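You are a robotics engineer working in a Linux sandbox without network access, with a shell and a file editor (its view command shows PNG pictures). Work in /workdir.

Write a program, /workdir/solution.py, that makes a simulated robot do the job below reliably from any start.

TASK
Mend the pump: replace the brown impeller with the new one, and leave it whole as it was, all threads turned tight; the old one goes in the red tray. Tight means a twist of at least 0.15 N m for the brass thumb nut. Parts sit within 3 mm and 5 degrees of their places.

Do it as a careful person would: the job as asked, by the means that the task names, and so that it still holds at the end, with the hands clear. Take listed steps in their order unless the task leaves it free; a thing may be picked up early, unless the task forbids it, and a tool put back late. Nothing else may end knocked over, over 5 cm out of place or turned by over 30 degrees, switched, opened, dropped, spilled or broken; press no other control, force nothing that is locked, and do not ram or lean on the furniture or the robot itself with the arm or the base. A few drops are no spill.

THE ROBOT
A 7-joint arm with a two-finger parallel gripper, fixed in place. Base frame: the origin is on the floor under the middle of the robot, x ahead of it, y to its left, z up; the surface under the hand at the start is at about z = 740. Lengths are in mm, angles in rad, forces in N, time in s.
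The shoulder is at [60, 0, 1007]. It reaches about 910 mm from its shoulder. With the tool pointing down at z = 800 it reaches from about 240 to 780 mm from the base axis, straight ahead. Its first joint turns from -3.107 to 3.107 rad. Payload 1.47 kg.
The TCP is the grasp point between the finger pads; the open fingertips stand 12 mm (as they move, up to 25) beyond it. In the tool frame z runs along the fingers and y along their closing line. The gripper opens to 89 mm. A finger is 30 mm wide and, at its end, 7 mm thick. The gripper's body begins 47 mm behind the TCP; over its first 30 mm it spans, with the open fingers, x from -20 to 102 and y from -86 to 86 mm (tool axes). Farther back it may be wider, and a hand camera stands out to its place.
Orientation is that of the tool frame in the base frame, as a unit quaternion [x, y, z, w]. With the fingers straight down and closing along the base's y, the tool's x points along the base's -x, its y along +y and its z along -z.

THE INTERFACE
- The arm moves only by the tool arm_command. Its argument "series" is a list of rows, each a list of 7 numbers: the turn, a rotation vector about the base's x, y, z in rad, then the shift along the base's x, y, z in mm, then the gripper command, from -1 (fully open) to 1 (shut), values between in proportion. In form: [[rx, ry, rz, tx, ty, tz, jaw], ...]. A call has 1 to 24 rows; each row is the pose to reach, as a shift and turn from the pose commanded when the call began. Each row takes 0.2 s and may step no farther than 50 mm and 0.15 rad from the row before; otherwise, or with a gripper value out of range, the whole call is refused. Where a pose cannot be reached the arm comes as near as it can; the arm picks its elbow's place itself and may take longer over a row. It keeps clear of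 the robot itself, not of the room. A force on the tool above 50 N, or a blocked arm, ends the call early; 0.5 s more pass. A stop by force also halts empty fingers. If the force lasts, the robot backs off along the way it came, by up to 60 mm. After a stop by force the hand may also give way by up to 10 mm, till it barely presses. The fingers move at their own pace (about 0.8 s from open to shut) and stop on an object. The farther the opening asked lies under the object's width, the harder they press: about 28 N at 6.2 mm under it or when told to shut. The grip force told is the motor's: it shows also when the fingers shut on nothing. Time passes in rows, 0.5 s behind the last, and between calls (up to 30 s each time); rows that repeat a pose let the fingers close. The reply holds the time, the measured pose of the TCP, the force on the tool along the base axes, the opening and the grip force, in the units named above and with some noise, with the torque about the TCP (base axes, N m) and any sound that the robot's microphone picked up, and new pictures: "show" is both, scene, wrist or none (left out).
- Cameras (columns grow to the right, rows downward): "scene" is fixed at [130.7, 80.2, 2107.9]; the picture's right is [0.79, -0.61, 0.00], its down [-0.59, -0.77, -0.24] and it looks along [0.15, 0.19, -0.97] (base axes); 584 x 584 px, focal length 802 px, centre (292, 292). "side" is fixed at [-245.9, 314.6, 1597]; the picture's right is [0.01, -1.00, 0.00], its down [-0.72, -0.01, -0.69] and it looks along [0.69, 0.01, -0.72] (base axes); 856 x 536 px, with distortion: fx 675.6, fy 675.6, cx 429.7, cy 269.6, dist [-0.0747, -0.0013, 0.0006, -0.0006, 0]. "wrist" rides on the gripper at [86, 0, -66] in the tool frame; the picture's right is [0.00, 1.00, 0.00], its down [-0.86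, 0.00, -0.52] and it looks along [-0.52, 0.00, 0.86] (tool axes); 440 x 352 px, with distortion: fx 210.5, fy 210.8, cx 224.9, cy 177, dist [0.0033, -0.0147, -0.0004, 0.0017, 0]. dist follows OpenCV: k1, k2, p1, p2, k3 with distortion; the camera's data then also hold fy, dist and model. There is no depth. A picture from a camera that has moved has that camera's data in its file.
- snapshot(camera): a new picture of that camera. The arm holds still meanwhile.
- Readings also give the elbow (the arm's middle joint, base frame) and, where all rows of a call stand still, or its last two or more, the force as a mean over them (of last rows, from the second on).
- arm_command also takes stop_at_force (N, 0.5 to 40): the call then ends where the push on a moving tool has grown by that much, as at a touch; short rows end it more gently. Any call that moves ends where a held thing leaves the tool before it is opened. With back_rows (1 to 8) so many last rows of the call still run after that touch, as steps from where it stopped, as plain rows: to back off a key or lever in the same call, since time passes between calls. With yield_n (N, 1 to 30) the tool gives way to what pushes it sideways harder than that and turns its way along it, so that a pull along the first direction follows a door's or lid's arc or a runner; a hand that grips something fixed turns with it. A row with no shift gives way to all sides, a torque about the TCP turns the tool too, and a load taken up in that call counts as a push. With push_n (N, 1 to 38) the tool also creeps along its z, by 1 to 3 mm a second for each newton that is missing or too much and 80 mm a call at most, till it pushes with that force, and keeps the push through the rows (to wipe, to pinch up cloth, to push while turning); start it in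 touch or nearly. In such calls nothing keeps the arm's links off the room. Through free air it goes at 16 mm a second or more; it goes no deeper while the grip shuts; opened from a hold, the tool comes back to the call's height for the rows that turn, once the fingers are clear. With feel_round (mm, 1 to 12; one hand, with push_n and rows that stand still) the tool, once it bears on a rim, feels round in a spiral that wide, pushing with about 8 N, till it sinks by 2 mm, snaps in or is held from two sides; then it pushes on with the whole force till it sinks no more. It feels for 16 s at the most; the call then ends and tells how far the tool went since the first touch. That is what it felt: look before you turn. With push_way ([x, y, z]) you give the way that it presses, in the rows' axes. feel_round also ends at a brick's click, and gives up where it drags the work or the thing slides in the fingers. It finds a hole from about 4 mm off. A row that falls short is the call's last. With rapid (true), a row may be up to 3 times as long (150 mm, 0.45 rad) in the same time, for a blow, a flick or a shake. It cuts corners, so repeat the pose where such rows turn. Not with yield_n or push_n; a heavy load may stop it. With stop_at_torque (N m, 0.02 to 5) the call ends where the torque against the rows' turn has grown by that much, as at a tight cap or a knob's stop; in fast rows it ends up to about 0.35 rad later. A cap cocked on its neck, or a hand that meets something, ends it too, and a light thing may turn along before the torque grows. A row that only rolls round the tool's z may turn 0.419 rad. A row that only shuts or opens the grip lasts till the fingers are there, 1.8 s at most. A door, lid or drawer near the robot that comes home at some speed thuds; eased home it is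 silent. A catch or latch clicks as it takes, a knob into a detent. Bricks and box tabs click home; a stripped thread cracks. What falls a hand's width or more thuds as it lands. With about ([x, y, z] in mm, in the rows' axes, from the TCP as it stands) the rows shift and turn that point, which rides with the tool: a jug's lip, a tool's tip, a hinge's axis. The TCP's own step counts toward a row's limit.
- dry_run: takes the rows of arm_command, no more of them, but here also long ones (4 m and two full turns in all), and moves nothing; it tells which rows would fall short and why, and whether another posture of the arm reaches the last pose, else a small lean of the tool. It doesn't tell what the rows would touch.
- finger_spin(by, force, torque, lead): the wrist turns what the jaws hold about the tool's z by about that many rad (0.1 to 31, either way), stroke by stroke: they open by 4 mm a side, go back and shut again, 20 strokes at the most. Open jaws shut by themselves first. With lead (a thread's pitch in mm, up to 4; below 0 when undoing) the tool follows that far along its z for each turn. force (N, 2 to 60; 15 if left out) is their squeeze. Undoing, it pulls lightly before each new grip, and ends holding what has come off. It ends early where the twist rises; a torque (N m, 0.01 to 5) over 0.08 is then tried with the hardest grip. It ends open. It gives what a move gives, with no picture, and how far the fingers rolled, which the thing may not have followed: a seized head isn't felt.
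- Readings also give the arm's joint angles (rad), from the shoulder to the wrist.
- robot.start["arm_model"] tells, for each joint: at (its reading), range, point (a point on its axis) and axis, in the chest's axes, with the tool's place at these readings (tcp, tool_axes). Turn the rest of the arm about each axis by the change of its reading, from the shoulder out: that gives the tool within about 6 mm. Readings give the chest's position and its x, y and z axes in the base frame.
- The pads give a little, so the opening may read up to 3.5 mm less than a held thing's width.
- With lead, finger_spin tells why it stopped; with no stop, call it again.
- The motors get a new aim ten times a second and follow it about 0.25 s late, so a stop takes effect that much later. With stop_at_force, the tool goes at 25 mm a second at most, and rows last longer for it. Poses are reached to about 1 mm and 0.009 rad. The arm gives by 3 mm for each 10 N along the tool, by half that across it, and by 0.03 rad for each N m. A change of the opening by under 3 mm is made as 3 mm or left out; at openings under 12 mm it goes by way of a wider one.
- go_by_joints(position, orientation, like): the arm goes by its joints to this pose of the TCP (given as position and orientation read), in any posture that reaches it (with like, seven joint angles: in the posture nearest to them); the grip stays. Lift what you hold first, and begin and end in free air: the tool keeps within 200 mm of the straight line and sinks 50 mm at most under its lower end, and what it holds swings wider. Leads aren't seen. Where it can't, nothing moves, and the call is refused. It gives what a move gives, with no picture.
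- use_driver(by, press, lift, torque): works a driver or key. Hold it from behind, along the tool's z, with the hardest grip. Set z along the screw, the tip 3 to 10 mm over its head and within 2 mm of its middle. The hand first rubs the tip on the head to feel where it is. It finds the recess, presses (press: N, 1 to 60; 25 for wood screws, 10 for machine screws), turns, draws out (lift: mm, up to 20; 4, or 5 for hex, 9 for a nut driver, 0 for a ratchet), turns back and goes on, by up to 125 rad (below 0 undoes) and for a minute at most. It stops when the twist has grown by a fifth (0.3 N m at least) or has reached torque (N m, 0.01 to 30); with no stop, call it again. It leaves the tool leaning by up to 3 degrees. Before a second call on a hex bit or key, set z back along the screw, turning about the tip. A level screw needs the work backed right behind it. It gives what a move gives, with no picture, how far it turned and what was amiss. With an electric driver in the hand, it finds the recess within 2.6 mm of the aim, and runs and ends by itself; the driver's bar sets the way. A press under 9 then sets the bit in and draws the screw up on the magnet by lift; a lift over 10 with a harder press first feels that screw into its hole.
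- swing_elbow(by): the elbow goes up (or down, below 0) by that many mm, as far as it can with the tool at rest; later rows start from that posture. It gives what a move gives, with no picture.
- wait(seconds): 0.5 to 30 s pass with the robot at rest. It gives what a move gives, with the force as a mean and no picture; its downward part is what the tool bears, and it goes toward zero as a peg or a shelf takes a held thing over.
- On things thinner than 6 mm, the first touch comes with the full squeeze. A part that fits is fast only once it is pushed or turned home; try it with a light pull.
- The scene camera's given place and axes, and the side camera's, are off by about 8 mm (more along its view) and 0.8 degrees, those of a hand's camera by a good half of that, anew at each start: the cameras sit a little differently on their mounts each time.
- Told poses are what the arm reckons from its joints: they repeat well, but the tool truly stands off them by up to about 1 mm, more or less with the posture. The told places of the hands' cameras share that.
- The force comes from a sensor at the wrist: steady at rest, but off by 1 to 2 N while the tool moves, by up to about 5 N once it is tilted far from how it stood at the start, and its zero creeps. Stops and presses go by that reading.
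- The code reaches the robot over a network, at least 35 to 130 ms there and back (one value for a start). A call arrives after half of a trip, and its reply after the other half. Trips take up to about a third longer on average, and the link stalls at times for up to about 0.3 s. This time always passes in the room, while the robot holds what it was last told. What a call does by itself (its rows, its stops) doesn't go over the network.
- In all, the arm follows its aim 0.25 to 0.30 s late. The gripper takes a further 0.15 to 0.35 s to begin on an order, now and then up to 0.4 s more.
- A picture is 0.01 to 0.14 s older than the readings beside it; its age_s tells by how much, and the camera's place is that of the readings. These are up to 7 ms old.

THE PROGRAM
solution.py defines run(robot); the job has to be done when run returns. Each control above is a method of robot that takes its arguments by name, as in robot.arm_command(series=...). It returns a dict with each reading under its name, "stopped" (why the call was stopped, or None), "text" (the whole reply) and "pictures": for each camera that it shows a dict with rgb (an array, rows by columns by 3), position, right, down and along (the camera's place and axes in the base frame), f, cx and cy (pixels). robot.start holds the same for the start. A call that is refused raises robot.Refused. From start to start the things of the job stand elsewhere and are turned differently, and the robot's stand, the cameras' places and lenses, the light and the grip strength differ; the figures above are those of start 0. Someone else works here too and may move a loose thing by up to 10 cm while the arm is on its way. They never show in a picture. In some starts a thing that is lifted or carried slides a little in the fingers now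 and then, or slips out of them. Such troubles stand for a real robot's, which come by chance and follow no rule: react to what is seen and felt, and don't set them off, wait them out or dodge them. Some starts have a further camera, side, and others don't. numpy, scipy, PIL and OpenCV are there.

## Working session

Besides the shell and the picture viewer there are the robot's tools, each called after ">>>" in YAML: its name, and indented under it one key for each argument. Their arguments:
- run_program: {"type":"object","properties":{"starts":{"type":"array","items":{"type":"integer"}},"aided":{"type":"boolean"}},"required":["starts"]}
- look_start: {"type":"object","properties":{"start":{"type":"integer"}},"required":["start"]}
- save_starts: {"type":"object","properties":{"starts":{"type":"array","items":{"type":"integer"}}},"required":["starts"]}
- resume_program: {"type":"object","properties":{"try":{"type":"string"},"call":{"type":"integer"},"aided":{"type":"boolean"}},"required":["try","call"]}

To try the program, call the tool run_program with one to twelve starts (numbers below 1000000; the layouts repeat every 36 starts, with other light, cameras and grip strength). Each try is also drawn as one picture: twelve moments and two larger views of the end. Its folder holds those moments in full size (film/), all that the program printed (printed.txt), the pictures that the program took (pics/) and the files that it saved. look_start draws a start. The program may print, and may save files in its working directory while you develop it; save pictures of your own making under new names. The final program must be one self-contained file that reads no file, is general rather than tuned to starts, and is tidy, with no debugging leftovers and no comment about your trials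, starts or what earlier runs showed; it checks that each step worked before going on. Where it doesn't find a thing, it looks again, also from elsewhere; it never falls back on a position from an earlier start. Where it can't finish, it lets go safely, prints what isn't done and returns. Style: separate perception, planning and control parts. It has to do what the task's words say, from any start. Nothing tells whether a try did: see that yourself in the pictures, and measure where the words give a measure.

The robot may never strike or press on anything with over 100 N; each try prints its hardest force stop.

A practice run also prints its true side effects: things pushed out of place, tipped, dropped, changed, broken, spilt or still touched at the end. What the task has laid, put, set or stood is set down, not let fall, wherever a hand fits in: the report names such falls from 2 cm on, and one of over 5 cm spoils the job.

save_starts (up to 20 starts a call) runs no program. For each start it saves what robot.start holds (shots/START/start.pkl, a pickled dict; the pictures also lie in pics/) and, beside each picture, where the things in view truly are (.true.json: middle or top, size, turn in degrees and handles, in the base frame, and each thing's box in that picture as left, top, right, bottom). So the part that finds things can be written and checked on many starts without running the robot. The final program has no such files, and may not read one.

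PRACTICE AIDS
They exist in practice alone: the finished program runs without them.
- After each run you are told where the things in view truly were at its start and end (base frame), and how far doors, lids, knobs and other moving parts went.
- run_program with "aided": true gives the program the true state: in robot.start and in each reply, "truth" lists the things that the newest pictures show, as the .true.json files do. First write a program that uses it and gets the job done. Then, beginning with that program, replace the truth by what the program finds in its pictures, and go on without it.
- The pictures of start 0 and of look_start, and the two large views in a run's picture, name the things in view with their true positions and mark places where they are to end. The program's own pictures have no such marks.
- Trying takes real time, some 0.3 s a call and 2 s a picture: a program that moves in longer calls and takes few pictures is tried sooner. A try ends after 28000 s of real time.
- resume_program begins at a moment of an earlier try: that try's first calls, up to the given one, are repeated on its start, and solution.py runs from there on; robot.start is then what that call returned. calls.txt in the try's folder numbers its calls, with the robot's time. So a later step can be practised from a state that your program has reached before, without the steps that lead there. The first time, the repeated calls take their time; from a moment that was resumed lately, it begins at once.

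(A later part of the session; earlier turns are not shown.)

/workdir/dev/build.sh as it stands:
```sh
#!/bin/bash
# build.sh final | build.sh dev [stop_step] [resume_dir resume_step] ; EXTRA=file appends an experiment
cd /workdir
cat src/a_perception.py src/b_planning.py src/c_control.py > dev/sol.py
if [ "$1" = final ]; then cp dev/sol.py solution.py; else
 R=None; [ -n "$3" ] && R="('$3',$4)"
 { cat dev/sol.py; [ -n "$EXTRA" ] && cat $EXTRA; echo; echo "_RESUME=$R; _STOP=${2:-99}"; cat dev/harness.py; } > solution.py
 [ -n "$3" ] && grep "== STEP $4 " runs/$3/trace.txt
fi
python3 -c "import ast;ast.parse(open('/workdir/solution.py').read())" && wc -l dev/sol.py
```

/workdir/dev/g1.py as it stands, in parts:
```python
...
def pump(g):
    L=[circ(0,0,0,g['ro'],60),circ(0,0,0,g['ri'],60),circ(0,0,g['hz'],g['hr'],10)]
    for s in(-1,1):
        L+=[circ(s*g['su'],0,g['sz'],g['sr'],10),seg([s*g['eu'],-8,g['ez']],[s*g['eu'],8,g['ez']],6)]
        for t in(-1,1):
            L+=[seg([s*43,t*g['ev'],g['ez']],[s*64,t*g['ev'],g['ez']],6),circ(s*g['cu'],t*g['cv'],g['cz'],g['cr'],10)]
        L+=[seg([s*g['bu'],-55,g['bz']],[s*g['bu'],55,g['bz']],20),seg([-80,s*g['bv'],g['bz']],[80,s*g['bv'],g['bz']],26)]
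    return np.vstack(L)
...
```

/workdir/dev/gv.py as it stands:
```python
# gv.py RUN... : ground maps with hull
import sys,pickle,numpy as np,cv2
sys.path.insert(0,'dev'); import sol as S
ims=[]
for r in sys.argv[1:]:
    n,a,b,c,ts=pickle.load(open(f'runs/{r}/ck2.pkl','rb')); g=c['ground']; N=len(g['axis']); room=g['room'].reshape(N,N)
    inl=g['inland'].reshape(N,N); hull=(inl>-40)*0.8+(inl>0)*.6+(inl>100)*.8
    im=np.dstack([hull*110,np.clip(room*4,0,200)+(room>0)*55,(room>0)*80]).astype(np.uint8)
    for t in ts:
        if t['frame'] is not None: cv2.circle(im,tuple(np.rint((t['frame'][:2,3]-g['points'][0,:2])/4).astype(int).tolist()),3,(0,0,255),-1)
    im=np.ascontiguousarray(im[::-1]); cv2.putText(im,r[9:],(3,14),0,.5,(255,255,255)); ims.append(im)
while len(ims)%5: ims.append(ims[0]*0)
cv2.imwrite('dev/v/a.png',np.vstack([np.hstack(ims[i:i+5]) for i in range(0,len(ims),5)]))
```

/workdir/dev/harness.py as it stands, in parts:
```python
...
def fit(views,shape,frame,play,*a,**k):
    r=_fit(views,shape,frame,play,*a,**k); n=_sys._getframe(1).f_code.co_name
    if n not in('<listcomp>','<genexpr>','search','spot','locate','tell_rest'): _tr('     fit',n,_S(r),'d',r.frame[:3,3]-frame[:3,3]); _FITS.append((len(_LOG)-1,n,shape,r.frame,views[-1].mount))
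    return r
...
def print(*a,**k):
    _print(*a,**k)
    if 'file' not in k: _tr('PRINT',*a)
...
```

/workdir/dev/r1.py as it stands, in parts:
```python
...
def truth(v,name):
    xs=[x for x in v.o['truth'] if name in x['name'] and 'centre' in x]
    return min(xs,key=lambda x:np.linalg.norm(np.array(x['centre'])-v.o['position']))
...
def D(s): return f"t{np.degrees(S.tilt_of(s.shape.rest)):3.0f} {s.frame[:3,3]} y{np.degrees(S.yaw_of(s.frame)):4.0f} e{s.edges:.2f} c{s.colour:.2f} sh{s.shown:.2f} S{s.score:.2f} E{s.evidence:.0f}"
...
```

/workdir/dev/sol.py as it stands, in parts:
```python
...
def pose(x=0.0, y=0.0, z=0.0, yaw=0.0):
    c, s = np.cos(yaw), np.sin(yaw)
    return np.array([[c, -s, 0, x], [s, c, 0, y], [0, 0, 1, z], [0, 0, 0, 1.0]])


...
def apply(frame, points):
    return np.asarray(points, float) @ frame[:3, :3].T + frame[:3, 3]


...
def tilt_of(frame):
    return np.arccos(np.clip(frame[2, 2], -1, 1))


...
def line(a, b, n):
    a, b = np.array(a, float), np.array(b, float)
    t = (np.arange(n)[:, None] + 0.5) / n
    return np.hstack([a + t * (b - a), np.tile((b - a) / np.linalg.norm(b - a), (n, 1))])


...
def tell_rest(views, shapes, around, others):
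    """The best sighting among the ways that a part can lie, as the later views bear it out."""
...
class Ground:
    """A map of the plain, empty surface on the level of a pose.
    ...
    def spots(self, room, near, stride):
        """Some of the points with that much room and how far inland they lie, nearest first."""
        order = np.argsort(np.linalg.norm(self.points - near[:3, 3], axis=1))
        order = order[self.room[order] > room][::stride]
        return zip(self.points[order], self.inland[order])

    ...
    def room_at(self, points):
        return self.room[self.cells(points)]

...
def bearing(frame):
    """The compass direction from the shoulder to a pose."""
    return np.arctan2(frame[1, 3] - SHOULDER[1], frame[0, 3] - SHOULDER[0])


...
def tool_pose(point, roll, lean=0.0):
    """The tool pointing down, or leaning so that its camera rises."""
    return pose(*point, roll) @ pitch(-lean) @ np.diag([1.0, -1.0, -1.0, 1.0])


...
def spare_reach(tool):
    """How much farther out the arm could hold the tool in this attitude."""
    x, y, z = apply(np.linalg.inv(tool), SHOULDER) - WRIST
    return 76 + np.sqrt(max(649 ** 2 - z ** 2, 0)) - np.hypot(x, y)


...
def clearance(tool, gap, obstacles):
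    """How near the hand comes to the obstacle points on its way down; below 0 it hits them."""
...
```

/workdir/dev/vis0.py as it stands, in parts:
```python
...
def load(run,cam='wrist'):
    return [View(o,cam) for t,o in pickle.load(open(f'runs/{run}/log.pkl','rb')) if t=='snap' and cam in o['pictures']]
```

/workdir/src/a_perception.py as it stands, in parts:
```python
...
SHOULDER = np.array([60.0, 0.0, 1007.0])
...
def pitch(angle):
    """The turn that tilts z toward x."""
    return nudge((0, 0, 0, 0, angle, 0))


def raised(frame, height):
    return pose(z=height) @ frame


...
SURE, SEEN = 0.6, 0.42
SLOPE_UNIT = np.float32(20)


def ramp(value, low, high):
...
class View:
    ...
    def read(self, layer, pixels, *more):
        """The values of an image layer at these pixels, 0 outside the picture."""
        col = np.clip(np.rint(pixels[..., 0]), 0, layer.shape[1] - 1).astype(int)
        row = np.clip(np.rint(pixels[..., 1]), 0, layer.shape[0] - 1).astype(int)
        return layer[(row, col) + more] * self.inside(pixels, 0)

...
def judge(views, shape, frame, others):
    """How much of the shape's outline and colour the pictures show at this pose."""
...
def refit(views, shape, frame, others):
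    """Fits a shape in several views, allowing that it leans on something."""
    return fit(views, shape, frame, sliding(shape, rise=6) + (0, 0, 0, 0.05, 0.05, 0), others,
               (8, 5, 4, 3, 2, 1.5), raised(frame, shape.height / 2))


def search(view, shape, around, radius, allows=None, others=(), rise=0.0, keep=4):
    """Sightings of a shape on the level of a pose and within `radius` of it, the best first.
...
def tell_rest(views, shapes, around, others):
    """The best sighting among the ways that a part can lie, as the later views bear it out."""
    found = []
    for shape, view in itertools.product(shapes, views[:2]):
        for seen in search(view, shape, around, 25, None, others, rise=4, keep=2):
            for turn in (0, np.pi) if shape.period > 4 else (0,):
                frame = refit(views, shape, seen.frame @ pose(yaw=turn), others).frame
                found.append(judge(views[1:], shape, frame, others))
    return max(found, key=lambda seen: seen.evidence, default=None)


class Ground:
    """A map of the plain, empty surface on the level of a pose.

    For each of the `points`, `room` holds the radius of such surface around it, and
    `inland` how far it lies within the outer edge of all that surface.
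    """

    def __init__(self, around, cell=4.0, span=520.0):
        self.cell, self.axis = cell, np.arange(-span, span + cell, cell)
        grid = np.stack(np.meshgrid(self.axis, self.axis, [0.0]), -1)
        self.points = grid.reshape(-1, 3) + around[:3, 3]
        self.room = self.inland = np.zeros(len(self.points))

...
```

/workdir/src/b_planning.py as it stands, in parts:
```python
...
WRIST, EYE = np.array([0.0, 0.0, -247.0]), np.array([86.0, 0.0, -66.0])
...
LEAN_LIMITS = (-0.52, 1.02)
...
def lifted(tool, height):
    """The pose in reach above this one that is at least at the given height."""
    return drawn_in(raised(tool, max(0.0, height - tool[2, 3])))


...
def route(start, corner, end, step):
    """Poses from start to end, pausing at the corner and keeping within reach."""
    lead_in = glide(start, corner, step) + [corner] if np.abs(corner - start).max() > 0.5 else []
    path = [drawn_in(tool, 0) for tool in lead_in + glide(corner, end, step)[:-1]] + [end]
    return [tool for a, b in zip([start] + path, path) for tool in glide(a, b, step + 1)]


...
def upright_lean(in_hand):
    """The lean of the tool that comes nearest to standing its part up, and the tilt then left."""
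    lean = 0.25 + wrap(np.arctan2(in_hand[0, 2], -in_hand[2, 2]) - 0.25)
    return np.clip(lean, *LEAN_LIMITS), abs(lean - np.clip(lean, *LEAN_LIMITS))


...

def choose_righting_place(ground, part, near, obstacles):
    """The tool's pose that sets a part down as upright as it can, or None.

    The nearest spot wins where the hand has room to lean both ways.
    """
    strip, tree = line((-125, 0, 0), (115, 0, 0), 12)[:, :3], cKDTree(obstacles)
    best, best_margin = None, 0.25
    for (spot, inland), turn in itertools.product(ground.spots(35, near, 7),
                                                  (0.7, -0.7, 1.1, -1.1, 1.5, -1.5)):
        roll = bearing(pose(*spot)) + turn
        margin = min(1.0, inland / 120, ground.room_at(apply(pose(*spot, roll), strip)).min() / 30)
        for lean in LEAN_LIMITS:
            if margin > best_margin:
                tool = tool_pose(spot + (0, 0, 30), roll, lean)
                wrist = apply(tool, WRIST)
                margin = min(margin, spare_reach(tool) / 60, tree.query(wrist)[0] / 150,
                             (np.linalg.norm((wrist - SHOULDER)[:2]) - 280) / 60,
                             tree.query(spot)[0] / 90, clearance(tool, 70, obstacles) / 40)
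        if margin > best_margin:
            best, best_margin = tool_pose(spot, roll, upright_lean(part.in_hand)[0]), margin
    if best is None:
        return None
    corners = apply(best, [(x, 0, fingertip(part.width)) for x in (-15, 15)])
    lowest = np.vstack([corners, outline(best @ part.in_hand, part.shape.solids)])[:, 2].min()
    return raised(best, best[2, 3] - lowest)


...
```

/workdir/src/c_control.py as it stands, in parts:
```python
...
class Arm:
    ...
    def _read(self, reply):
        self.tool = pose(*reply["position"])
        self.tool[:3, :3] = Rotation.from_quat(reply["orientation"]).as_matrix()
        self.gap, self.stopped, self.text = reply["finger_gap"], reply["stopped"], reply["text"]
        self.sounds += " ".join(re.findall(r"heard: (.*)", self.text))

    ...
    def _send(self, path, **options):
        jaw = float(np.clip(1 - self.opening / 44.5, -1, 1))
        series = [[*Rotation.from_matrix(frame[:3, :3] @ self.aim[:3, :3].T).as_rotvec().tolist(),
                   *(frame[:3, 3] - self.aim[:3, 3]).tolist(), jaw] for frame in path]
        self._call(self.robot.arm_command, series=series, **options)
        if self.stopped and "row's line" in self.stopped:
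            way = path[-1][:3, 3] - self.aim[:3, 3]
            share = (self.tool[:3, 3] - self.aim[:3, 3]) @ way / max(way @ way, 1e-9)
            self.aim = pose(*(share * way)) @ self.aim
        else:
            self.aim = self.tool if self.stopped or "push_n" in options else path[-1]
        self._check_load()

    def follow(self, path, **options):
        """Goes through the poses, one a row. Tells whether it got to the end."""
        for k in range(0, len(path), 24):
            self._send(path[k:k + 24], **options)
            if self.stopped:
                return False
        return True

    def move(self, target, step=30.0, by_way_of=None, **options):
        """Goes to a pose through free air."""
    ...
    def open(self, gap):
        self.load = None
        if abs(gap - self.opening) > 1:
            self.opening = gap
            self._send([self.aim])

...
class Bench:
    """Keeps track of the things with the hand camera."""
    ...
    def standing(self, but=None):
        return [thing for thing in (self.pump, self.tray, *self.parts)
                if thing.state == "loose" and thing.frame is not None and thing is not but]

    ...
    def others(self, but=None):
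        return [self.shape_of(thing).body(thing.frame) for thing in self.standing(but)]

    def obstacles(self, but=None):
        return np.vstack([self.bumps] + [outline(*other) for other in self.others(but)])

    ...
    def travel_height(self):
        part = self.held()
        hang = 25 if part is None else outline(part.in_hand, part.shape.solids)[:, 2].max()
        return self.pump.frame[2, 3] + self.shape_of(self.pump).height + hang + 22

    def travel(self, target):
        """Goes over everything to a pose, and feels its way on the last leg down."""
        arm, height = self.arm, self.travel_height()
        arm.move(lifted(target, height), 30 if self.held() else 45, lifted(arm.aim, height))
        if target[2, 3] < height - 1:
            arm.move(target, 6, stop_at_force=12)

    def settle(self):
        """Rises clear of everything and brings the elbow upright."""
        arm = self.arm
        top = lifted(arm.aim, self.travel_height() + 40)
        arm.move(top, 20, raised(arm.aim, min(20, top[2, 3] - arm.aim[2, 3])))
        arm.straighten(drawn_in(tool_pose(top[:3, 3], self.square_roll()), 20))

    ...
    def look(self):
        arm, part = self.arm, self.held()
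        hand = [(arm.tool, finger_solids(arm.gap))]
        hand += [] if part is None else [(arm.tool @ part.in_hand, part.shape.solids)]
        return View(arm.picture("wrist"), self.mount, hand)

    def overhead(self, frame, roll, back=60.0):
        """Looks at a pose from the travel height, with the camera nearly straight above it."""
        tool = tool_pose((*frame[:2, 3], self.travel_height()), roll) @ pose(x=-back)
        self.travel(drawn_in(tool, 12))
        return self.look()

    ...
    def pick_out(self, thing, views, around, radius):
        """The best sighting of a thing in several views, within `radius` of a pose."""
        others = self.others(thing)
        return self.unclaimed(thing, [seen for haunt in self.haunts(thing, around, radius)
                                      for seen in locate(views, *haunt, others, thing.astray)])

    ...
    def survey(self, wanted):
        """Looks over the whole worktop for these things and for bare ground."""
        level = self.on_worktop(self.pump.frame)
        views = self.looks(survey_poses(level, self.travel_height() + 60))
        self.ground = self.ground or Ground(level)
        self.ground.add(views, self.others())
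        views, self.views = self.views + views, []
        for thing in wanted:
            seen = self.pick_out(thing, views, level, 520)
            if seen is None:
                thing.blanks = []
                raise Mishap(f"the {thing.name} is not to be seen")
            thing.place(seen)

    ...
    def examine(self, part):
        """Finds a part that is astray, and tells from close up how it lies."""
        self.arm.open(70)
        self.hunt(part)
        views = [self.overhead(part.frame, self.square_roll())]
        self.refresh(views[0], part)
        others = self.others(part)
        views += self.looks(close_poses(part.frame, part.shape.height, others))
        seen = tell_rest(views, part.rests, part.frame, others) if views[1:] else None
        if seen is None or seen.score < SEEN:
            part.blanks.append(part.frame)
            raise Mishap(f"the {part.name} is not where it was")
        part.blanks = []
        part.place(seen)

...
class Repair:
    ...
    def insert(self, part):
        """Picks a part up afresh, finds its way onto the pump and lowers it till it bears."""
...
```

```bash
cd /workdir && sed -i "s/'search','spot','locate','tell_rest'/'search','spot','locate','tell_rest','refit'/" dev/harness.py && cat > dev/t.sh <<'EOF'
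#!/bin/bash
# t.sh run from_call to_call : compact trace by call numbers
awk -v a="$2" -v b="$3" '/^[0-9]+ /{n=$1} n>=a && n<=b' runs/$1/trace.txt | grep -v "fit refit\| locate\| PIC " | sed 's/STOP stopped in row \([0-9]*\): the force on the tool changed.*asked; th/STOP\1 /; s/stop_at_force/saf/; s/ tl=0\.[0-5]//; s/ Tz=[^ ]*//; s/ t=[0-9.]*//; s/  */ /g; s/^\([0-9]*\) [a-z_]*\.\([a-z_]*\.[a-z_]*\)/\1 \2/; s/, /,/g; s/'"'"'//g; s/out of reach,approached as far as the arm can/SHORT/; s/|* *stops so far: [0-9]*//; s/m\[[^]]*\]//; s/\(\.[0-9]\)[0-9]*\([] ]\)/\1\2/g' | cut -c1-${W:-170}
EOF
chmod +x dev/t.sh; dev/t.sh 027_start5 545 546; dev/t.sh 027_start5 556 572; echo; dev/t.sh 027_start15 645 672
```

```text
545 stand_up.rise n=3 p=[324.9,320.3,799.7] r=46.2 tl=29.3 F=[0.9,-0.1,-0.1] g=52.8/27.8 q=0.64,0.43,-0.40
 parking new impeller (array([545.24,167.26,783.0]),59)
546 travel.move n=16 p=[522.2,182.7,958.2] r=57.5 tl=3.0 F=[0.9,-0.2,0.3] g=52.8/27.0 q=-0.28,1.60,-3.0 SHORT: row 16 (row 16: joint 6,7 at its end (1 is at the shoulder)
556 settle.move n=1 p=[515.5,181.3,988.3] r=56.7 tl=4.0 F=[0.5,0.1,-0.1] g=52.8/27.3 q=-0.29,1.61,-3.0 SHORT: row 1 (row 1: joint 6,7 at its end (1 is at the shoulder); s
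557 settle.move n=1 p=[515.4,181.3,989.2] r=56.7 tl=4.0 F=[0.5,0.2,0.0] g=52.8/26.9 q=-0.29,1.61,-3.0 SHORT: row 1 (row 1: joint 6,7 at its end (1 is at the shoulder); sh
REFUSED go_by_joints recover.settle.straighten it found no way there; nothing moved {position: [518.3,181.5,995.3],orientation: [0.9238794344055048,0.38268366921331337,0.
558 straighten.move n=2 p=[515.0,182.0,990.5] r=44.5 tl=1.1 F=[0.5,0.1,0.1] g=52.8/27.1 q=-0.21,1.44,-2.93
559 straighten.move n=1 p=[518.8,181.4,994.3] r=45.0 F=[0.7,0.3,-0.1] g=52.8/27.0 q=-0.16,1.33,-3.01
560 examine.open n=1 p=[518.8,181.3,994.3] r=45.0 F=[0.7,0.5,0.1] g=69.9/0.0 q=-0.16,1.33,-3.0  | heard: thud 
561 travel.move n=10 p=[460.5,218.5,981.5] r=66.9 F=[0.6,0.1,0.1] g=69.9/0.2 q=-0.24,1.60,-3.0 SHORT: row 4 (row 4: joint 6,7 at its end (1 is at the shoulder); short by 
562 travel.move n=7 p=[449.7,224.8,978.4] r=70.2 F=[0.7,0.3,-0.4] g=69.9/0.1 q=-0.25,1.64,-3.0 SHORT: row 1 (row 1: joint 6,7 at its end (1 is at the shoulder); short by 
563 travel.move n=7 p=[439.8,230.8,975.8] r=73.5 tl=0.8 F=[0.6,0.3,0.1] g=69.9/0.1 q=-0.26,1.68,-3.0 SHORT: row 1 (row 1: joint 6,7 at its end (1 is at the shoulder); sho
564 travel.move n=6 p=[433.7,234.4,974.7] r=75.5 tl=0.8 F=[0.6,0.3,0.0] g=69.9/0.0 q=-0.26,1.68,-3.0 SHORT: row 1 (row 1: joint 6,7 at its end (1 is at the shoulder); sho
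PRINT While trying to I1: the arm fell short of a pose.
565 recover.open n=1 p=[433.8,233.9,974.5] r=75.5 tl=0.8 F=[0.6,0.4,0.1] g=78.0/0.1 q=-0.26,1.68,-3.0  
566 settle.move n=3 p=[433.7,233.6,975.6] r=75.5 tl=0.8 F=[0.7,0.1,0.1] g=78.0/0.1 q=-0.26,1.68,-3.0  
567 settle.straighten n=0 p=[433.9,234.2,976.5] r=44.9 F=[0.7,0.1,0.1] g=78.0/0.0 q=0.49,0.07,-0.23
568 examine.open n=1 p=[433.8,234.3,976.4] r=44.9 F=[0.6,0.1,0.1] g=69.9/0.0 q=0.49,0.07,-0.2  
569 travel.move n=7 p=[436.3,219.8,935.4] r=100.9 F=[0.7,0.0,-0.2] g=69.9/0.1 q=0.51,0.02,-1.23
 TRUE new impeller [642. -66. 755.] -90.0 0
571 travel.move n=9 p=[340.8,175.5,936.5] r=31.8 F=[0.6,0.2,0.0] g=69.9/0.0 q=0.45,0.10,-0.04

645 touch.rise n=7 p=[492.0,442.6,776.9] r=-51.4 tl=29.8 F=[1.4,-0.5,-0.8] g=35.5/0.1 q=0.55,0.12,1.1 {saf: 5} 
646 grip.open n=1 p=[491.9,442.5,776.8] r=-51.4 tl=29.8 F=[1.5,-0.5,-0.7] g=22.6/27.4 q=0.55,0.12,1.1 
 grasped thumb nut [-8.3 0. 27.7] -0.33
647 stand_up.rise n=3 p=[491.4,442.5,792.0] r=-51.4 tl=29.8 F=[1.3,-0.6,-1.4] g=22.6/28.1 q=0.55,0.12,1.1 
 parking thumb nut None
648 travel.move n=20 p=[164.6,642.2,1006.9] r=5.4 F=[0.6,-0.4,-1.1] g=22.6/27.9 q=1.27,0.26,1.3 
 TRUE brass thumb nut [163. 642. 984.] -115.0 60
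650 travel.move n=5 p=[271.2,585.3,1006.3] r=-17.2 F=[0.2,-0.3,-1.6] g=22.6/28.0 q=1.11,0.18,1.5 
 TRUE brass thumb nut [388. 609. 878.] -45.0 0
 TRUE brass thumb nut [270. 586. 983.] -138.0 60
652 travel.move n=8 p=[393.6,554.9,1006.7] r=40.2 F=[0.7,-0.1,-1.6] g=22.6/27.9 q=0.87,0.29,0.4 
 TRUE brass thumb nut [393. 554. 984.] -81.0 60
654 travel.move n=9 p=[492.1,431.4,1006.6] r=108.7 F=[0.5,0.0,-1.1] g=22.6/27.5 q=0.47,0.45,-0.9 
 TRUE brass thumb nut [493. 430. 983.] -12.0 60
656 travel.move n=5 p=[587.9,398.9,1006.6] r=143.1 F=[0.7,-0.1,-1.2] g=22.6/28.5 q=0.44,0.48,-1.7 
 TRUE brass thumb nut [388. 609. 878.] -45.0 0
 TRUE brass thumb nut [589. 398. 983.] 22.0 60
658 travel.move n=7 p=[633.1,316.3,1006.3] r=91.5 F=[0.6,-0.3,-1.5] g=22.6/27.8 q=0.34,0.34,-1.0 
 TRUE brass thumb nut [633. 315. 983.] -29.0 60
660 travel.move n=4 p=[683.9,212.9,1007.0] r=74.4 F=[0.0,0.0,-1.0] g=22.6/28.0 q=0.20,0.26,-0.9 
 TRUE brass thumb nut [684. 211. 984.] -46.0 60
PRINT While trying to N1: there is no room to put the thumb nut down.
662 settle.move n=1 p=[684.3,211.8,1007.0] r=74.4 F=[0.6,-0.1,-1.0] g=22.6/28.1 q=0.20,0.26,-0.9 
663 settle.straighten n=0 p=[681.6,211.2,1007.1] r=44.7 F=[0.6,-0.2,-1.3] g=22.6/28.1 q=0.32,0.02,-0.4 
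664 examine.open n=1 p=[681.6,211.3,1007.0] r=44.8 F=[0.4,-0.4,-0.9] g=69.9/0.1 q=0.32,0.02,-0.4  | heard: thud
665 travel.move n=11 p=[489.6,439.3,946.7] r=115.5 F=[0.8,0.0,-0.9] g=69.9/0.0 q=0.56,0.32,-1.1 
 TRUE brass thumb nut [388. 609. 878.] -45.0 0
 TRUE brass thumb nut [901. 522. 752.] -130.0 90
 TRUE black strainer [698. 160. 756.] -70.0 0
667 travel.move n=9 p=[408.2,372.5,946.5] r=46.5 F=[0.6,-0.5,-0.7] g=69.9/0.1 q=0.62,0.21,0.0 
669 travel.move n=9 p=[469.8,458.9,946.6] r=-21.9 F=[0.6,-0.7,-1.3] g=69.9/0.0 q=0.79,0.07,1.2 
671 travel.move n=13 p=[165.6,642.3,1006.8] r=5.6 F=[0.5,-0.1,-1.2] g=69.9/0.0 q=1.27,0.27,1.3 
```

```bash
cd /workdir && cat > dev/ck.py <<'EOF'
import sys,pickle,numpy as np
sys.path.insert(0,'/workdir/dev'); import sol as S
np.set_printoptions(precision=1,suppress=True,linewidth=200)
def bench(run,k):
    n,a,b,c,ts=pickle.load(open(f'/workdir/runs/{run}/ck{k}.pkl','rb'))
    B=S.Bench(None); B.__dict__.update(c); B.ground=S.Ground.__new__(S.Ground); B.ground.__dict__.update(c['ground'])
    for t,d in zip((B.pump,B.tray,*B.parts),ts): t.__dict__.update(d)
    return B
EOF
cat > dev/q1.py <<'EOF'
from ck import *
import itertools
from scipy.spatial import cKDTree
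for run,k in(('027_start15',13),('027_start26',13),('027_start26',7)):
    B=bench(run,k); part=B.nuts[0]; part.state='held'; ob=B.obstacles(); g=B.ground
    strip,tree=S.line((-125,0,0),(115,0,0),12)[:,:3],cKDTree(ob); rows=[]
    for (spot,inland),turn in itertools.product(g.spots(35,B.pump.frame,7),(0.7,-0.7,1.1,-1.1,1.5,-1.5)):
        roll=S.bearing(S.pose(*spot))+turn
        m=[inland/120,g.room_at(S.apply(S.pose(*spot,roll),strip)).min()/30,tree.query(spot)[0]/90]
        if min(m)<0.1: continue
        mm=[]
        for lean in S.LEAN_LIMITS:
            tool=S.tool_pose(spot+(0,0,30),roll,lean); w=S.apply(tool,S.WRIST)
            mm.append([S.spare_reach(tool)/60,tree.query(w)[0]/150,(np.linalg.norm((w-S.SHOULDER)[:2])-280)/60,S.clearance(tool,70,ob)/40])
        m+=list(np.min(mm,0)); rows.append((min(m),*spot[:2],turn,*m))
    rows.sort(reverse=True); print(run,[(t.name[:5],t.frame[:2,3].round()) for t in B.standing()]); np.set_printoptions(precision=2); print(np.array(rows[:5]))
EOF
cd dev && python3 q1.py; cd ..; python3 dev/gv.py 027_start15 027_start26
```

```text
027_start15 [('pump', array([427., 569.])), ('red t', array([597., 485.])), ('strai', array([692., 175.])), ('new i', array([528., 238.]))]
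[[  0.26 634.95 276.65   1.1    1.23   0.29   0.96   0.34   1.09   4.9    0.26]
 [  0.25 634.95 272.65   1.1    1.21   0.37   0.95   0.37   1.11   4.87   0.25]
 [  0.21 618.95 204.65  -1.5    0.72   0.37   0.59   1.65   0.92   5.6    0.21]
 [  0.18 598.95 168.65  -1.5    0.4    0.19   0.75   2.13   1.09   5.11   0.18]
 [  0.17 602.95 276.65   0.7    1.05   0.56   0.64   0.19   1.31   3.14   0.17]]
027_start26 [('pump', array([385., 587.])), ('red t', array([562., 522.])), ('strai', array([681., 247.])), ('new i', array([666., 312.]))]
[[  0.22 633.17 144.73  -0.7    0.44   0.37   0.97   0.52   1.23   2.85   0.22]
 [  0.19 641.17 136.73  -0.7    0.42   0.27   1.02   0.42   1.19   2.94   0.19]
 [  0.19 629.17 140.73  -0.7    0.4    0.19   1.03   0.61   1.25   2.77   0.26]
 [  0.18 521.17 240.73  -1.1    0.35   0.67   0.65   2.34   1.26   3.07   0.18]
 [  0.18 533.17 256.73  -1.1    0.51   0.48   0.5    2.04   1.15   3.35   0.18]]
027_start26 [('pump', array([385., 587.])), ('red t', array([562., 522.])), ('strai', array([606., 217.])), ('new i', array([610., 337.]))]
[[  0.4  541.17 292.73  -0.7    0.77   0.4    0.61   1.03   1.48   2.41   0.42]
 [  0.4  537.17 292.73  -0.7    0.75   0.4    0.65   1.09   1.48   2.35   0.41]
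 [  0.35 549.17 288.73  -0.7    0.79   0.4    0.57   0.94   1.49   2.48   0.35]
 [  0.29 557.17 280.73  -0.7    0.79   0.67   0.56   0.89   1.49   2.53   0.29]
 [  0.27 541.17 296.73  -0.7    0.79   0.27   0.59   0.99   1.49   2.44   0.5 ]]
```

View /workdir/dev/v/a.png

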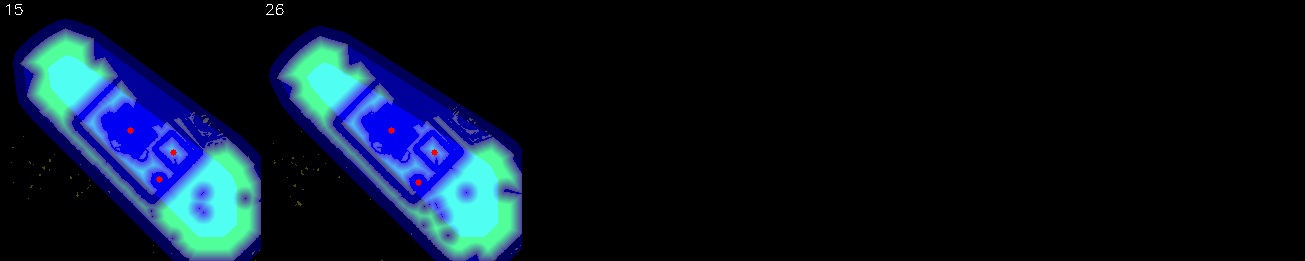

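```bash
cd /workdir && grep -n "PRINT.*met something on its" -B4 runs/027_start5/trace.txt runs/027_start26/trace.txt | grep -v "fit refit\|locate\|PIC" | sed 's/^runs.027_//; s/trace.txt.[0-9]*.//; s/ t=[0-9.]*//; s/  */ /g' | cut -c1-260; dev/t.sh 027_start26 380 400 | tail -16
```

```text
start5/ grasped strainer [ 7.66 0. 32.34] 90.54
start5/147 travel.move n=12 p=[80.6,627.8,955.4] r=2.7 tl=0.3 F=[-0.1,-0.3,-0.2] Tz=0.0 g=51.9/28.1 q=1.53,0.01,1.49 
start5/148 travel.move n=8 p=[80.8,627.6,955.9] r=2.7 tl=61.9 F=[0.0,-0.1,0.0] Tz=0.01 g=51.9/27.7 q=1.92,-0.07,2.08 
start5/149 travel.move n=23 p=[80.4,628.0,945.5] r=3.0 tl=61.7 F=[0.4,-0.2,-0.4] Tz=0.01 g=51.9/28.0 q=1.92,-0.07,2.09 {'stop_at_force': 12} STOP stopped in row 3: the arm was blocked (arm near the robot's body); the commanded pose is now the measured one stop
start5/PRINT While trying to s0: the hand met something on its way.
--
start5/ TRUE black strainer [ 76. 628. 938.] -54.0 48
start5/ parking strainer (array([ 73.24, 627.26, 767.07]), 3)
start5/245 set_down.travel.move n=8 p=[73.1,627.5,956.8] r=2.8 tl=58.3 F=[0.2,0.0,-0.2] Tz=-0.01 g=51.6/28.0 q=1.90,-0.04,2.06 stops so far: 1
start5/246 set_down.travel.move n=24 p=[73.2,627.1,893.0] r=2.7 tl=58.1 F=[0.1,-0.2,-0.2] Tz=0.02 g=51.6/27.5 q=1.90,-0.04,2.15 {'stop_at_force': 12} STOP stopped in row 12: the arm was blocked (arm near the robot's body); the commanded pose is now the measure
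start5/PRINT While trying to s0: the hand met something on its way.
--
start26/387 stand_up.open n=1 p=[579.4,243.2,830.4] r=-14.9 tl=0.2 F=[0.0,0.3,-0.3] Tz=-0.02 g=35.6/0.0 q=0.35,0.10,0.73 m[-0.03, 0.3, -0.33]
start26/388 stand_up.travel.move n=13 p=[567.3,237.4,936.3] r=22.9 tl=29.7 F=[-0.5,0.4,-0.1] Tz=-0.06 g=35.6/0.0 q=0.28,0.15,0.10 
start26/389 stand_up.travel.move n=22 p=[567.4,236.8,806.8] r=22.8 tl=29.7 F=[-0.2,0.1,-0.3] Tz=-0.04 g=35.6/0.1 q=0.44,-0.05,0.28 {'stop_at_force': 12} 
start26/390 stand_up.grasp.move n=3 p=[568.1,236.9,795.4] r=22.8 tl=30.0 F=[-0.3,0.2,0.3] Tz=-0.05 g=35.6/0.1 q=0.48,-0.09,0.29 {'stop_at_force': 8} STOP stopped in row 3: the force on the tool changed by as much as was asked; the commanded pose now lies on th
start26/PRINT While trying to N0: the hand met something on its way.
--
start26/ rest t0 [395.43 562.56 755.36] yaw=127.6 tilt=0.1 e=0.82 c=1.00 sh=0.03 S=0.00 E=-3
start26/772 stand_up.open n=1 p=[415.4,547.9,929.7] r=-52.0 tl=0.1 F=[0.6,0.7,-0.2] Tz=-0.01 g=64.4/0.0 q=0.97,0.04,1.92 m[0.44, 0.61, -0.28]
start26/773 stand_up.travel.move n=7 p=[424.7,557.9,937.2] r=-57.9 tl=29.6 F=[0.6,0.1,0.1] Tz=0.03 g=64.4/0.1 q=0.69,0.22,1.67 
start26/774 stand_up.travel.move n=13 p=[425.7,558.0,887.8] r=-58.0 tl=29.9 F=[-0.3,-0.9,2.3] Tz=0.02 g=64.8/0.8 q=0.68,0.23,1.61 {'stop_at_force': 12} STOP stopped in row 11: the force on the tool changed by as much as was asked; the commanded pose now lies o
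start26/PRINT While trying to S1: the hand met something on its way.
384 travel.move n=15 p=[579.2,242.8,936.3] r=-15.1 F=[-0.1,0.4,-0.2] g=69.6/0.0 q=0.35,0.11,0.7 
385 travel.move n=18 p=[579.5,243.2,830.4] r=-14.9 F=[0.0,0.5,-0.3] g=69.6/0.0 q=0.35,0.10,0.7 {saf: 12} 
 rest t90 [579.4 241.8 738.9] yaw=-156.9 tilt=2.2 e=0.7 c=0.9 sh=0.5 S=0.7 E=19
 rest t0 [578.6 241.2 738.1] yaw=-154.7 tilt=1.1 e=0.5 c=1.0 sh=0.6 S=0.5 E=-3
387 stand_up.open n=1 p=[579.4,243.2,830.4] r=-14.9 F=[0.0,0.3,-0.3] g=35.6/0.0 q=0.35,0.10,0.7 
388 travel.move n=13 p=[567.3,237.4,936.3] r=22.9 tl=29.7 F=[-0.5,0.4,-0.1] g=35.6/0.0 q=0.28,0.15,0.1 
389 travel.move n=22 p=[567.4,236.8,806.8] r=22.8 tl=29.7 F=[-0.2,0.1,-0.3] g=35.6/0.1 q=0.44,-0.05,0.2 {saf: 12} 
390 grasp.move n=3 p=[568.1,236.9,795.4] r=22.8 tl=30.0 F=[-0.3,0.2,0.3] g=35.6/0.1 q=0.48,-0.09,0.2 {saf: 8} STOP3 e commanded pose now lies on the ro 
PRINT While trying to N0: the hand met something on its way.
391 recover.open n=1 p=[567.8,236.9,795.2] r=22.8 tl=30.0 F=[-0.6,0.5,0.0] g=43.6/0.1 q=0.48,-0.09,0.2 
392 settle.move n=11 p=[566.6,237.0,976.4] r=22.9 tl=29.8 F=[-0.4,0.0,-0.2] g=43.6/0.1 q=0.28,0.16,0.0 
393 settle.straighten n=0 p=[567.4,236.6,976.1] r=45.0 F=[0.0,0.3,-0.5] g=43.6/0.1 q=0.42,0.02,-0.3 
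394 examine.open n=1 p=[567.4,236.6,976.1] r=44.9 F=[-0.1,0.2,-0.4] g=69.6/0.2 q=0.42,0.02,-0.3 
395 travel.move n=7 p=[580.6,227.1,935.8] r=93.9 F=[-0.1,0.1,-0.3] g=69.6/0.0 q=0.31,0.12,-1.2 
397 travel.move n=9 p=[479.5,195.6,936.1] r=25.0 F=[0.0,0.1,-0.2] g=69.6/0.0 q=0.39,0.05,0.0 
399 travel.move n=9 p=[569.4,252.7,936.0] r=-44.0 F=[-0.1,0.0,-0.2] g=69.6/0.0 q=0.48,-0.02,1.2 
```

```bash
cd /workdir && python3 - <<'EOF'
def sub(path, old, new):
    s=open(path).read(); assert s.count(old)==1,(path,old,s.count(old)); open(path,'w').write(s.replace(old,new))
A,B,C='src/a_perception.py','src/b_planning.py','src/c_control.py'
s=open(A).read()
a=s.index('    """The best sighting among the ways that a part can lie'); b=s.index("class Ground:")
s=s[:a]+'''    """The best sighting among the ways that a part can lie, as the later views bear it out."""
    def tried(shape, start):
        return judge(views[1:], shape, refit(views, shape, start, others).frame, others)

    def rocked(seen, way):
        middle = pose(z=seen.shape.height / 2, yaw=way)
        return seen.frame @ middle @ raised(pitch(0.33), 3) @ np.linalg.inv(middle)

    found = [tried(shape, seen.frame @ pose(yaw=turn))
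             for shape, view in itertools.product(shapes, views[:2])
             for seen in search(view, shape, around, 25, None, others, rise=4, keep=2)
             for turn in ((0, np.pi) if shape.period > 4 else (0,))]
    found.sort(key=lambda seen: -seen.score)
    if found and found[0].score < 0.7:
        found += [tried(seen.shape, rocked(seen, way)) for seen in found[:2] for way in range(6)]
    return max(found, key=lambda seen: seen.evidence, default=None)


'''+s[b:]
open(A,'w').write(s)
sub(A,"cell=4.0, span=520.0","cell=4.0, span=SPAN")
sub(A,"SLOPE_UNIT = np.float32(20)\n","SLOPE_UNIT = np.float32(20)\nSPAN = 600.0\n")
sub(C,"self.pick_out(thing, views, level, 520)","self.pick_out(thing, views, level, SPAN)")
sub(C,"        if seen is None or seen.score < SEEN:\n            part.blanks","        if seen is None or seen.evidence <= 0:\n            part.blanks")
s=open(B).read()
a=s.index('def choose_righting_place'); b=s.index("    if best is None:\n        return None\n    corners")
s=s[:a]+'''def leaning_margin(ground, spot, roll, lean, obstacles):
    """How much room the hand has to lean over a spot: ample at 1, too little under 0.25."""
    tool = tool_pose(spot + (0, 0, 30), roll, lean)
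    wrist = apply(tool, WRIST)
    low = line((0, 0, 0), (np.interp(lean, (LEAN_LIMITS[0], 0, LEAN_LIMITS[1]), (115, 1, -125)), 0, 0), 6)
    margin = min(spare_reach(tool) / 60, (np.linalg.norm((wrist - SHOULDER)[:2]) - 280) / 60,
                 (1.75 - abs(bearing(pose(*wrist)))) / 0.3,
                 ground.room_at(apply(pose(*spot, roll), low[:, :3])).min() / 30)
    if margin < 0.25:
        return margin
    return min(margin, np.linalg.norm(obstacles - wrist, axis=1).min() / 150,
               clearance(tool, 70, obstacles) / 40)


def choose_righting_place(ground, part, near, obstacles):
    """The tool's pose that sets a part down as upright as it can, or None.

    The nearest spot wins where the hand has room for this swing and for the next one.
    """
    lean, left = upright_lean(part.in_hand)
    leans = (lean, LEAN_LIMITS[0] if left > 0.3 else 0.0)
    best, best_margin = None, 0.25
    for spot, inland in ground.spots(35, near, 5):
        free = min(1.0, inland / 120, np.linalg.norm(obstacles - spot, axis=1).min() / 90)
        for roll in bearing(pose(*spot)) + np.array([0.7, -0.7, 1.1, -1.1, 1.5, -1.5, 0.3, -0.3]):
            if free > best_margin:
                margin = min(free, *(leaning_margin(ground, spot, roll, a, obstacles) for a in leans))
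                if margin > best_margin:
                    best, best_margin = tool_pose(spot, roll, lean), margin
'''+s[b:]
open(B,'w').write(s)
sub(B,'''    low = line((0, 0, 0), (np.interp(lean, (LEAN_LIMITS[0], 0, LEAN_LIMITS[1]), (115, 1, -125)), 0, 0), 6)
''','''    overhang = np.linspace(0, max(lean / LEAN_LIMITS[0], 0) - max(lean / LEAN_LIMITS[1], 0), 6)
    beneath = apply(pose(*spot, roll), np.outer(overhang, (120, 0, 0)))
''')
sub(B,'''                 (1.75 - abs(bearing(pose(*wrist)))) / 0.3,
                 ground.room_at(apply(pose(*spot, roll), low[:, :3])).min() / 30)
''','''                 (1.75 - abs(bearing(pose(*wrist)))) / 0.3, ground.room_at(beneath).min() / 30)
''')
sub(B,'''                margin = min(free, *(leaning_margin(ground, spot, roll, a, obstacles) for a in leans))
                if margin > best_margin:
                    best, best_margin = tool_pose(spot, roll, lean), margin
''','''                margin = min(leaning_margin(ground, spot, roll, way, obstacles) for way in leans)
                if margin > best_margin:
                    best, best_margin = tool_pose(spot, roll, lean), min(margin, free)
''')
# short rows
sub(C,'''            self.aim = self.tool if self.stopped or "push_n" in options else path[-1]
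''','''            self.aim = self.tool if self.stopped or self.short or "push_n" in options else path[-1]
''')
sub(C,'''        self.sounds += " ".join''','''        self.short = "out of reach" in self.text
        self.sounds += " ".join''')
sub(C,'''        """Goes through the poses, one a row. Tells whether it got to the end."""
        for k in range(0, len(path), 24):
            self._send(path[k:k + 24], **options)
            if self.stopped:
                return False
        return True
''','''        """Goes through the poses, one a row, as far as it reaches. False if it met something."""
        for k in range(0, len(path), 24):
            self._send(path[k:k + 24], **options)
            if self.stopped or self.short:
                break
        return not self.stopped
''')
sub(C,'''        arm = self.arm
        top = lifted(arm.aim, self.travel_height() + 40)
        arm.move(top, 20, raised(arm.aim, min(20, top[2, 3] - arm.aim[2, 3])))
''','''        arm, height = self.arm, self.travel_height()
        top = lifted(arm.aim, height + 40)
        arm.follow(route(arm.aim, raised(arm.aim, min(20, top[2, 3] - arm.aim[2, 3])), top, 20))
        if arm.tool[2, 3] < height - 5:
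            arm.move(top, 20)
''')
EOF
grep -h "out of reach" runs/02[0-3]*/trace.txt | awk '{print $2}' | sort | uniq -c; grep -h "out of reach" runs/02[0-3]*/trace.txt | cut -c1-330 | head -3
dev/build.sh dev; cat > dev/q2.py <<'EOF'
from r1 import *
from ck import bench
run='027_start26'; B=bench(run,11); L,F=load(run)
print([(l[0],l[1][-22:]) for l in L if 682<l[0]<790 and 'examine' in l[1] and 'hunt' not in l[1]])
EOF
cd /workdir; PYTHONPATH=$PYTHONPATH:dev python3 dev/q2.py
```

```text
1710 dev/sol.py
[]
```

```bash
cd /workdir; cat > dev/q2.py <<'EOF'
import sys; sys.path.insert(0,'dev')
from r1 import *
from ck import bench
run='027_start26'; B=bench(run,11); L,F=load(run)
idx=[i for i,l in enumerate(L) if l[1].endswith('examine.overhead.look') or l[1].endswith('overhead.look.picture') and 682<l[0]<900]
for i in idx:
    if not 682<L[i][0]<900: continue
    V=[view(run,L[i+k][0]) for k in range(3)]; x=truth(V[0],'strainer'); t=time.time()
    s=S.tell_rest(V,S.STRAINER_RESTS,S.pose(x['centre'][0]-3,x['centre'][1]-3,743),B.others(B.strainer))
    print(L[i][0],x['centre'],x.get('tilt'),s and (D(s),round(np.degrees(S.tilt_of(s.frame)))),round(time.time()-t,1))
EOF
python3 dev/q2.py
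```

```text
691 [520.0, 345.0, 765.0] 25 ('t  0 [515.8 348.8 748.4] y   2 e0.74 c1.00 sh0.72 S0.74 E26', 20) 2.5
733 [520.0, 345.0, 765.0] 25 ('t  0 [515.8 349.6 749.5] y   2 e0.77 c1.00 sh0.72 S0.77 E31', 23) 3.2
765 [520.0, 345.0, 765.0] 25 ('t 90 [522.3 366.  751.5] y-155 e0.50 c1.00 sh0.28 S0.45 E-6', 19) 2.6
800 [520.0, 345.0, 765.0] 25 ('t  0 [515.8 349.7 749.6] y   2 e0.77 c1.00 sh0.71 S0.77 E30', 23) 3.0
824 [522.0, 345.0, 765.0] 24 ('t  0 [518.2 350.3 749. ] y   2 e0.75 c1.00 sh0.71 S0.75 E27', 23) 2.9
840 [677.0, 254.0, 942.0] 53 ('t  0 [673.8 265.2 746.8] y   0 e0.78 c1.00 sh0.56 S0.78 E25', 4) 1.2
858 [674.0, 262.0, 762.0] 14 ('t  0 [673.1 265.2 744.4] y   0 e0.73 c1.00 sh0.72 S0.73 E24', 11) 2.3
874 [685.0, 261.0, 937.0] 16 ('t  0 [681.7 247.3 738. ] y   0 e0.87 c0.87 sh0.54 S0.80 E25', 0) 1.3
892 [681.0, 247.0, 756.0] 0 ('t  0 [681.1 247.3 738.5] y  -0 e0.86 c1.00 sh0.72 S0.86 E43', 1) 2.2
```

```bash
cd /workdir && dev/build.sh dev
```

```text
1710 dev/sol.py
```

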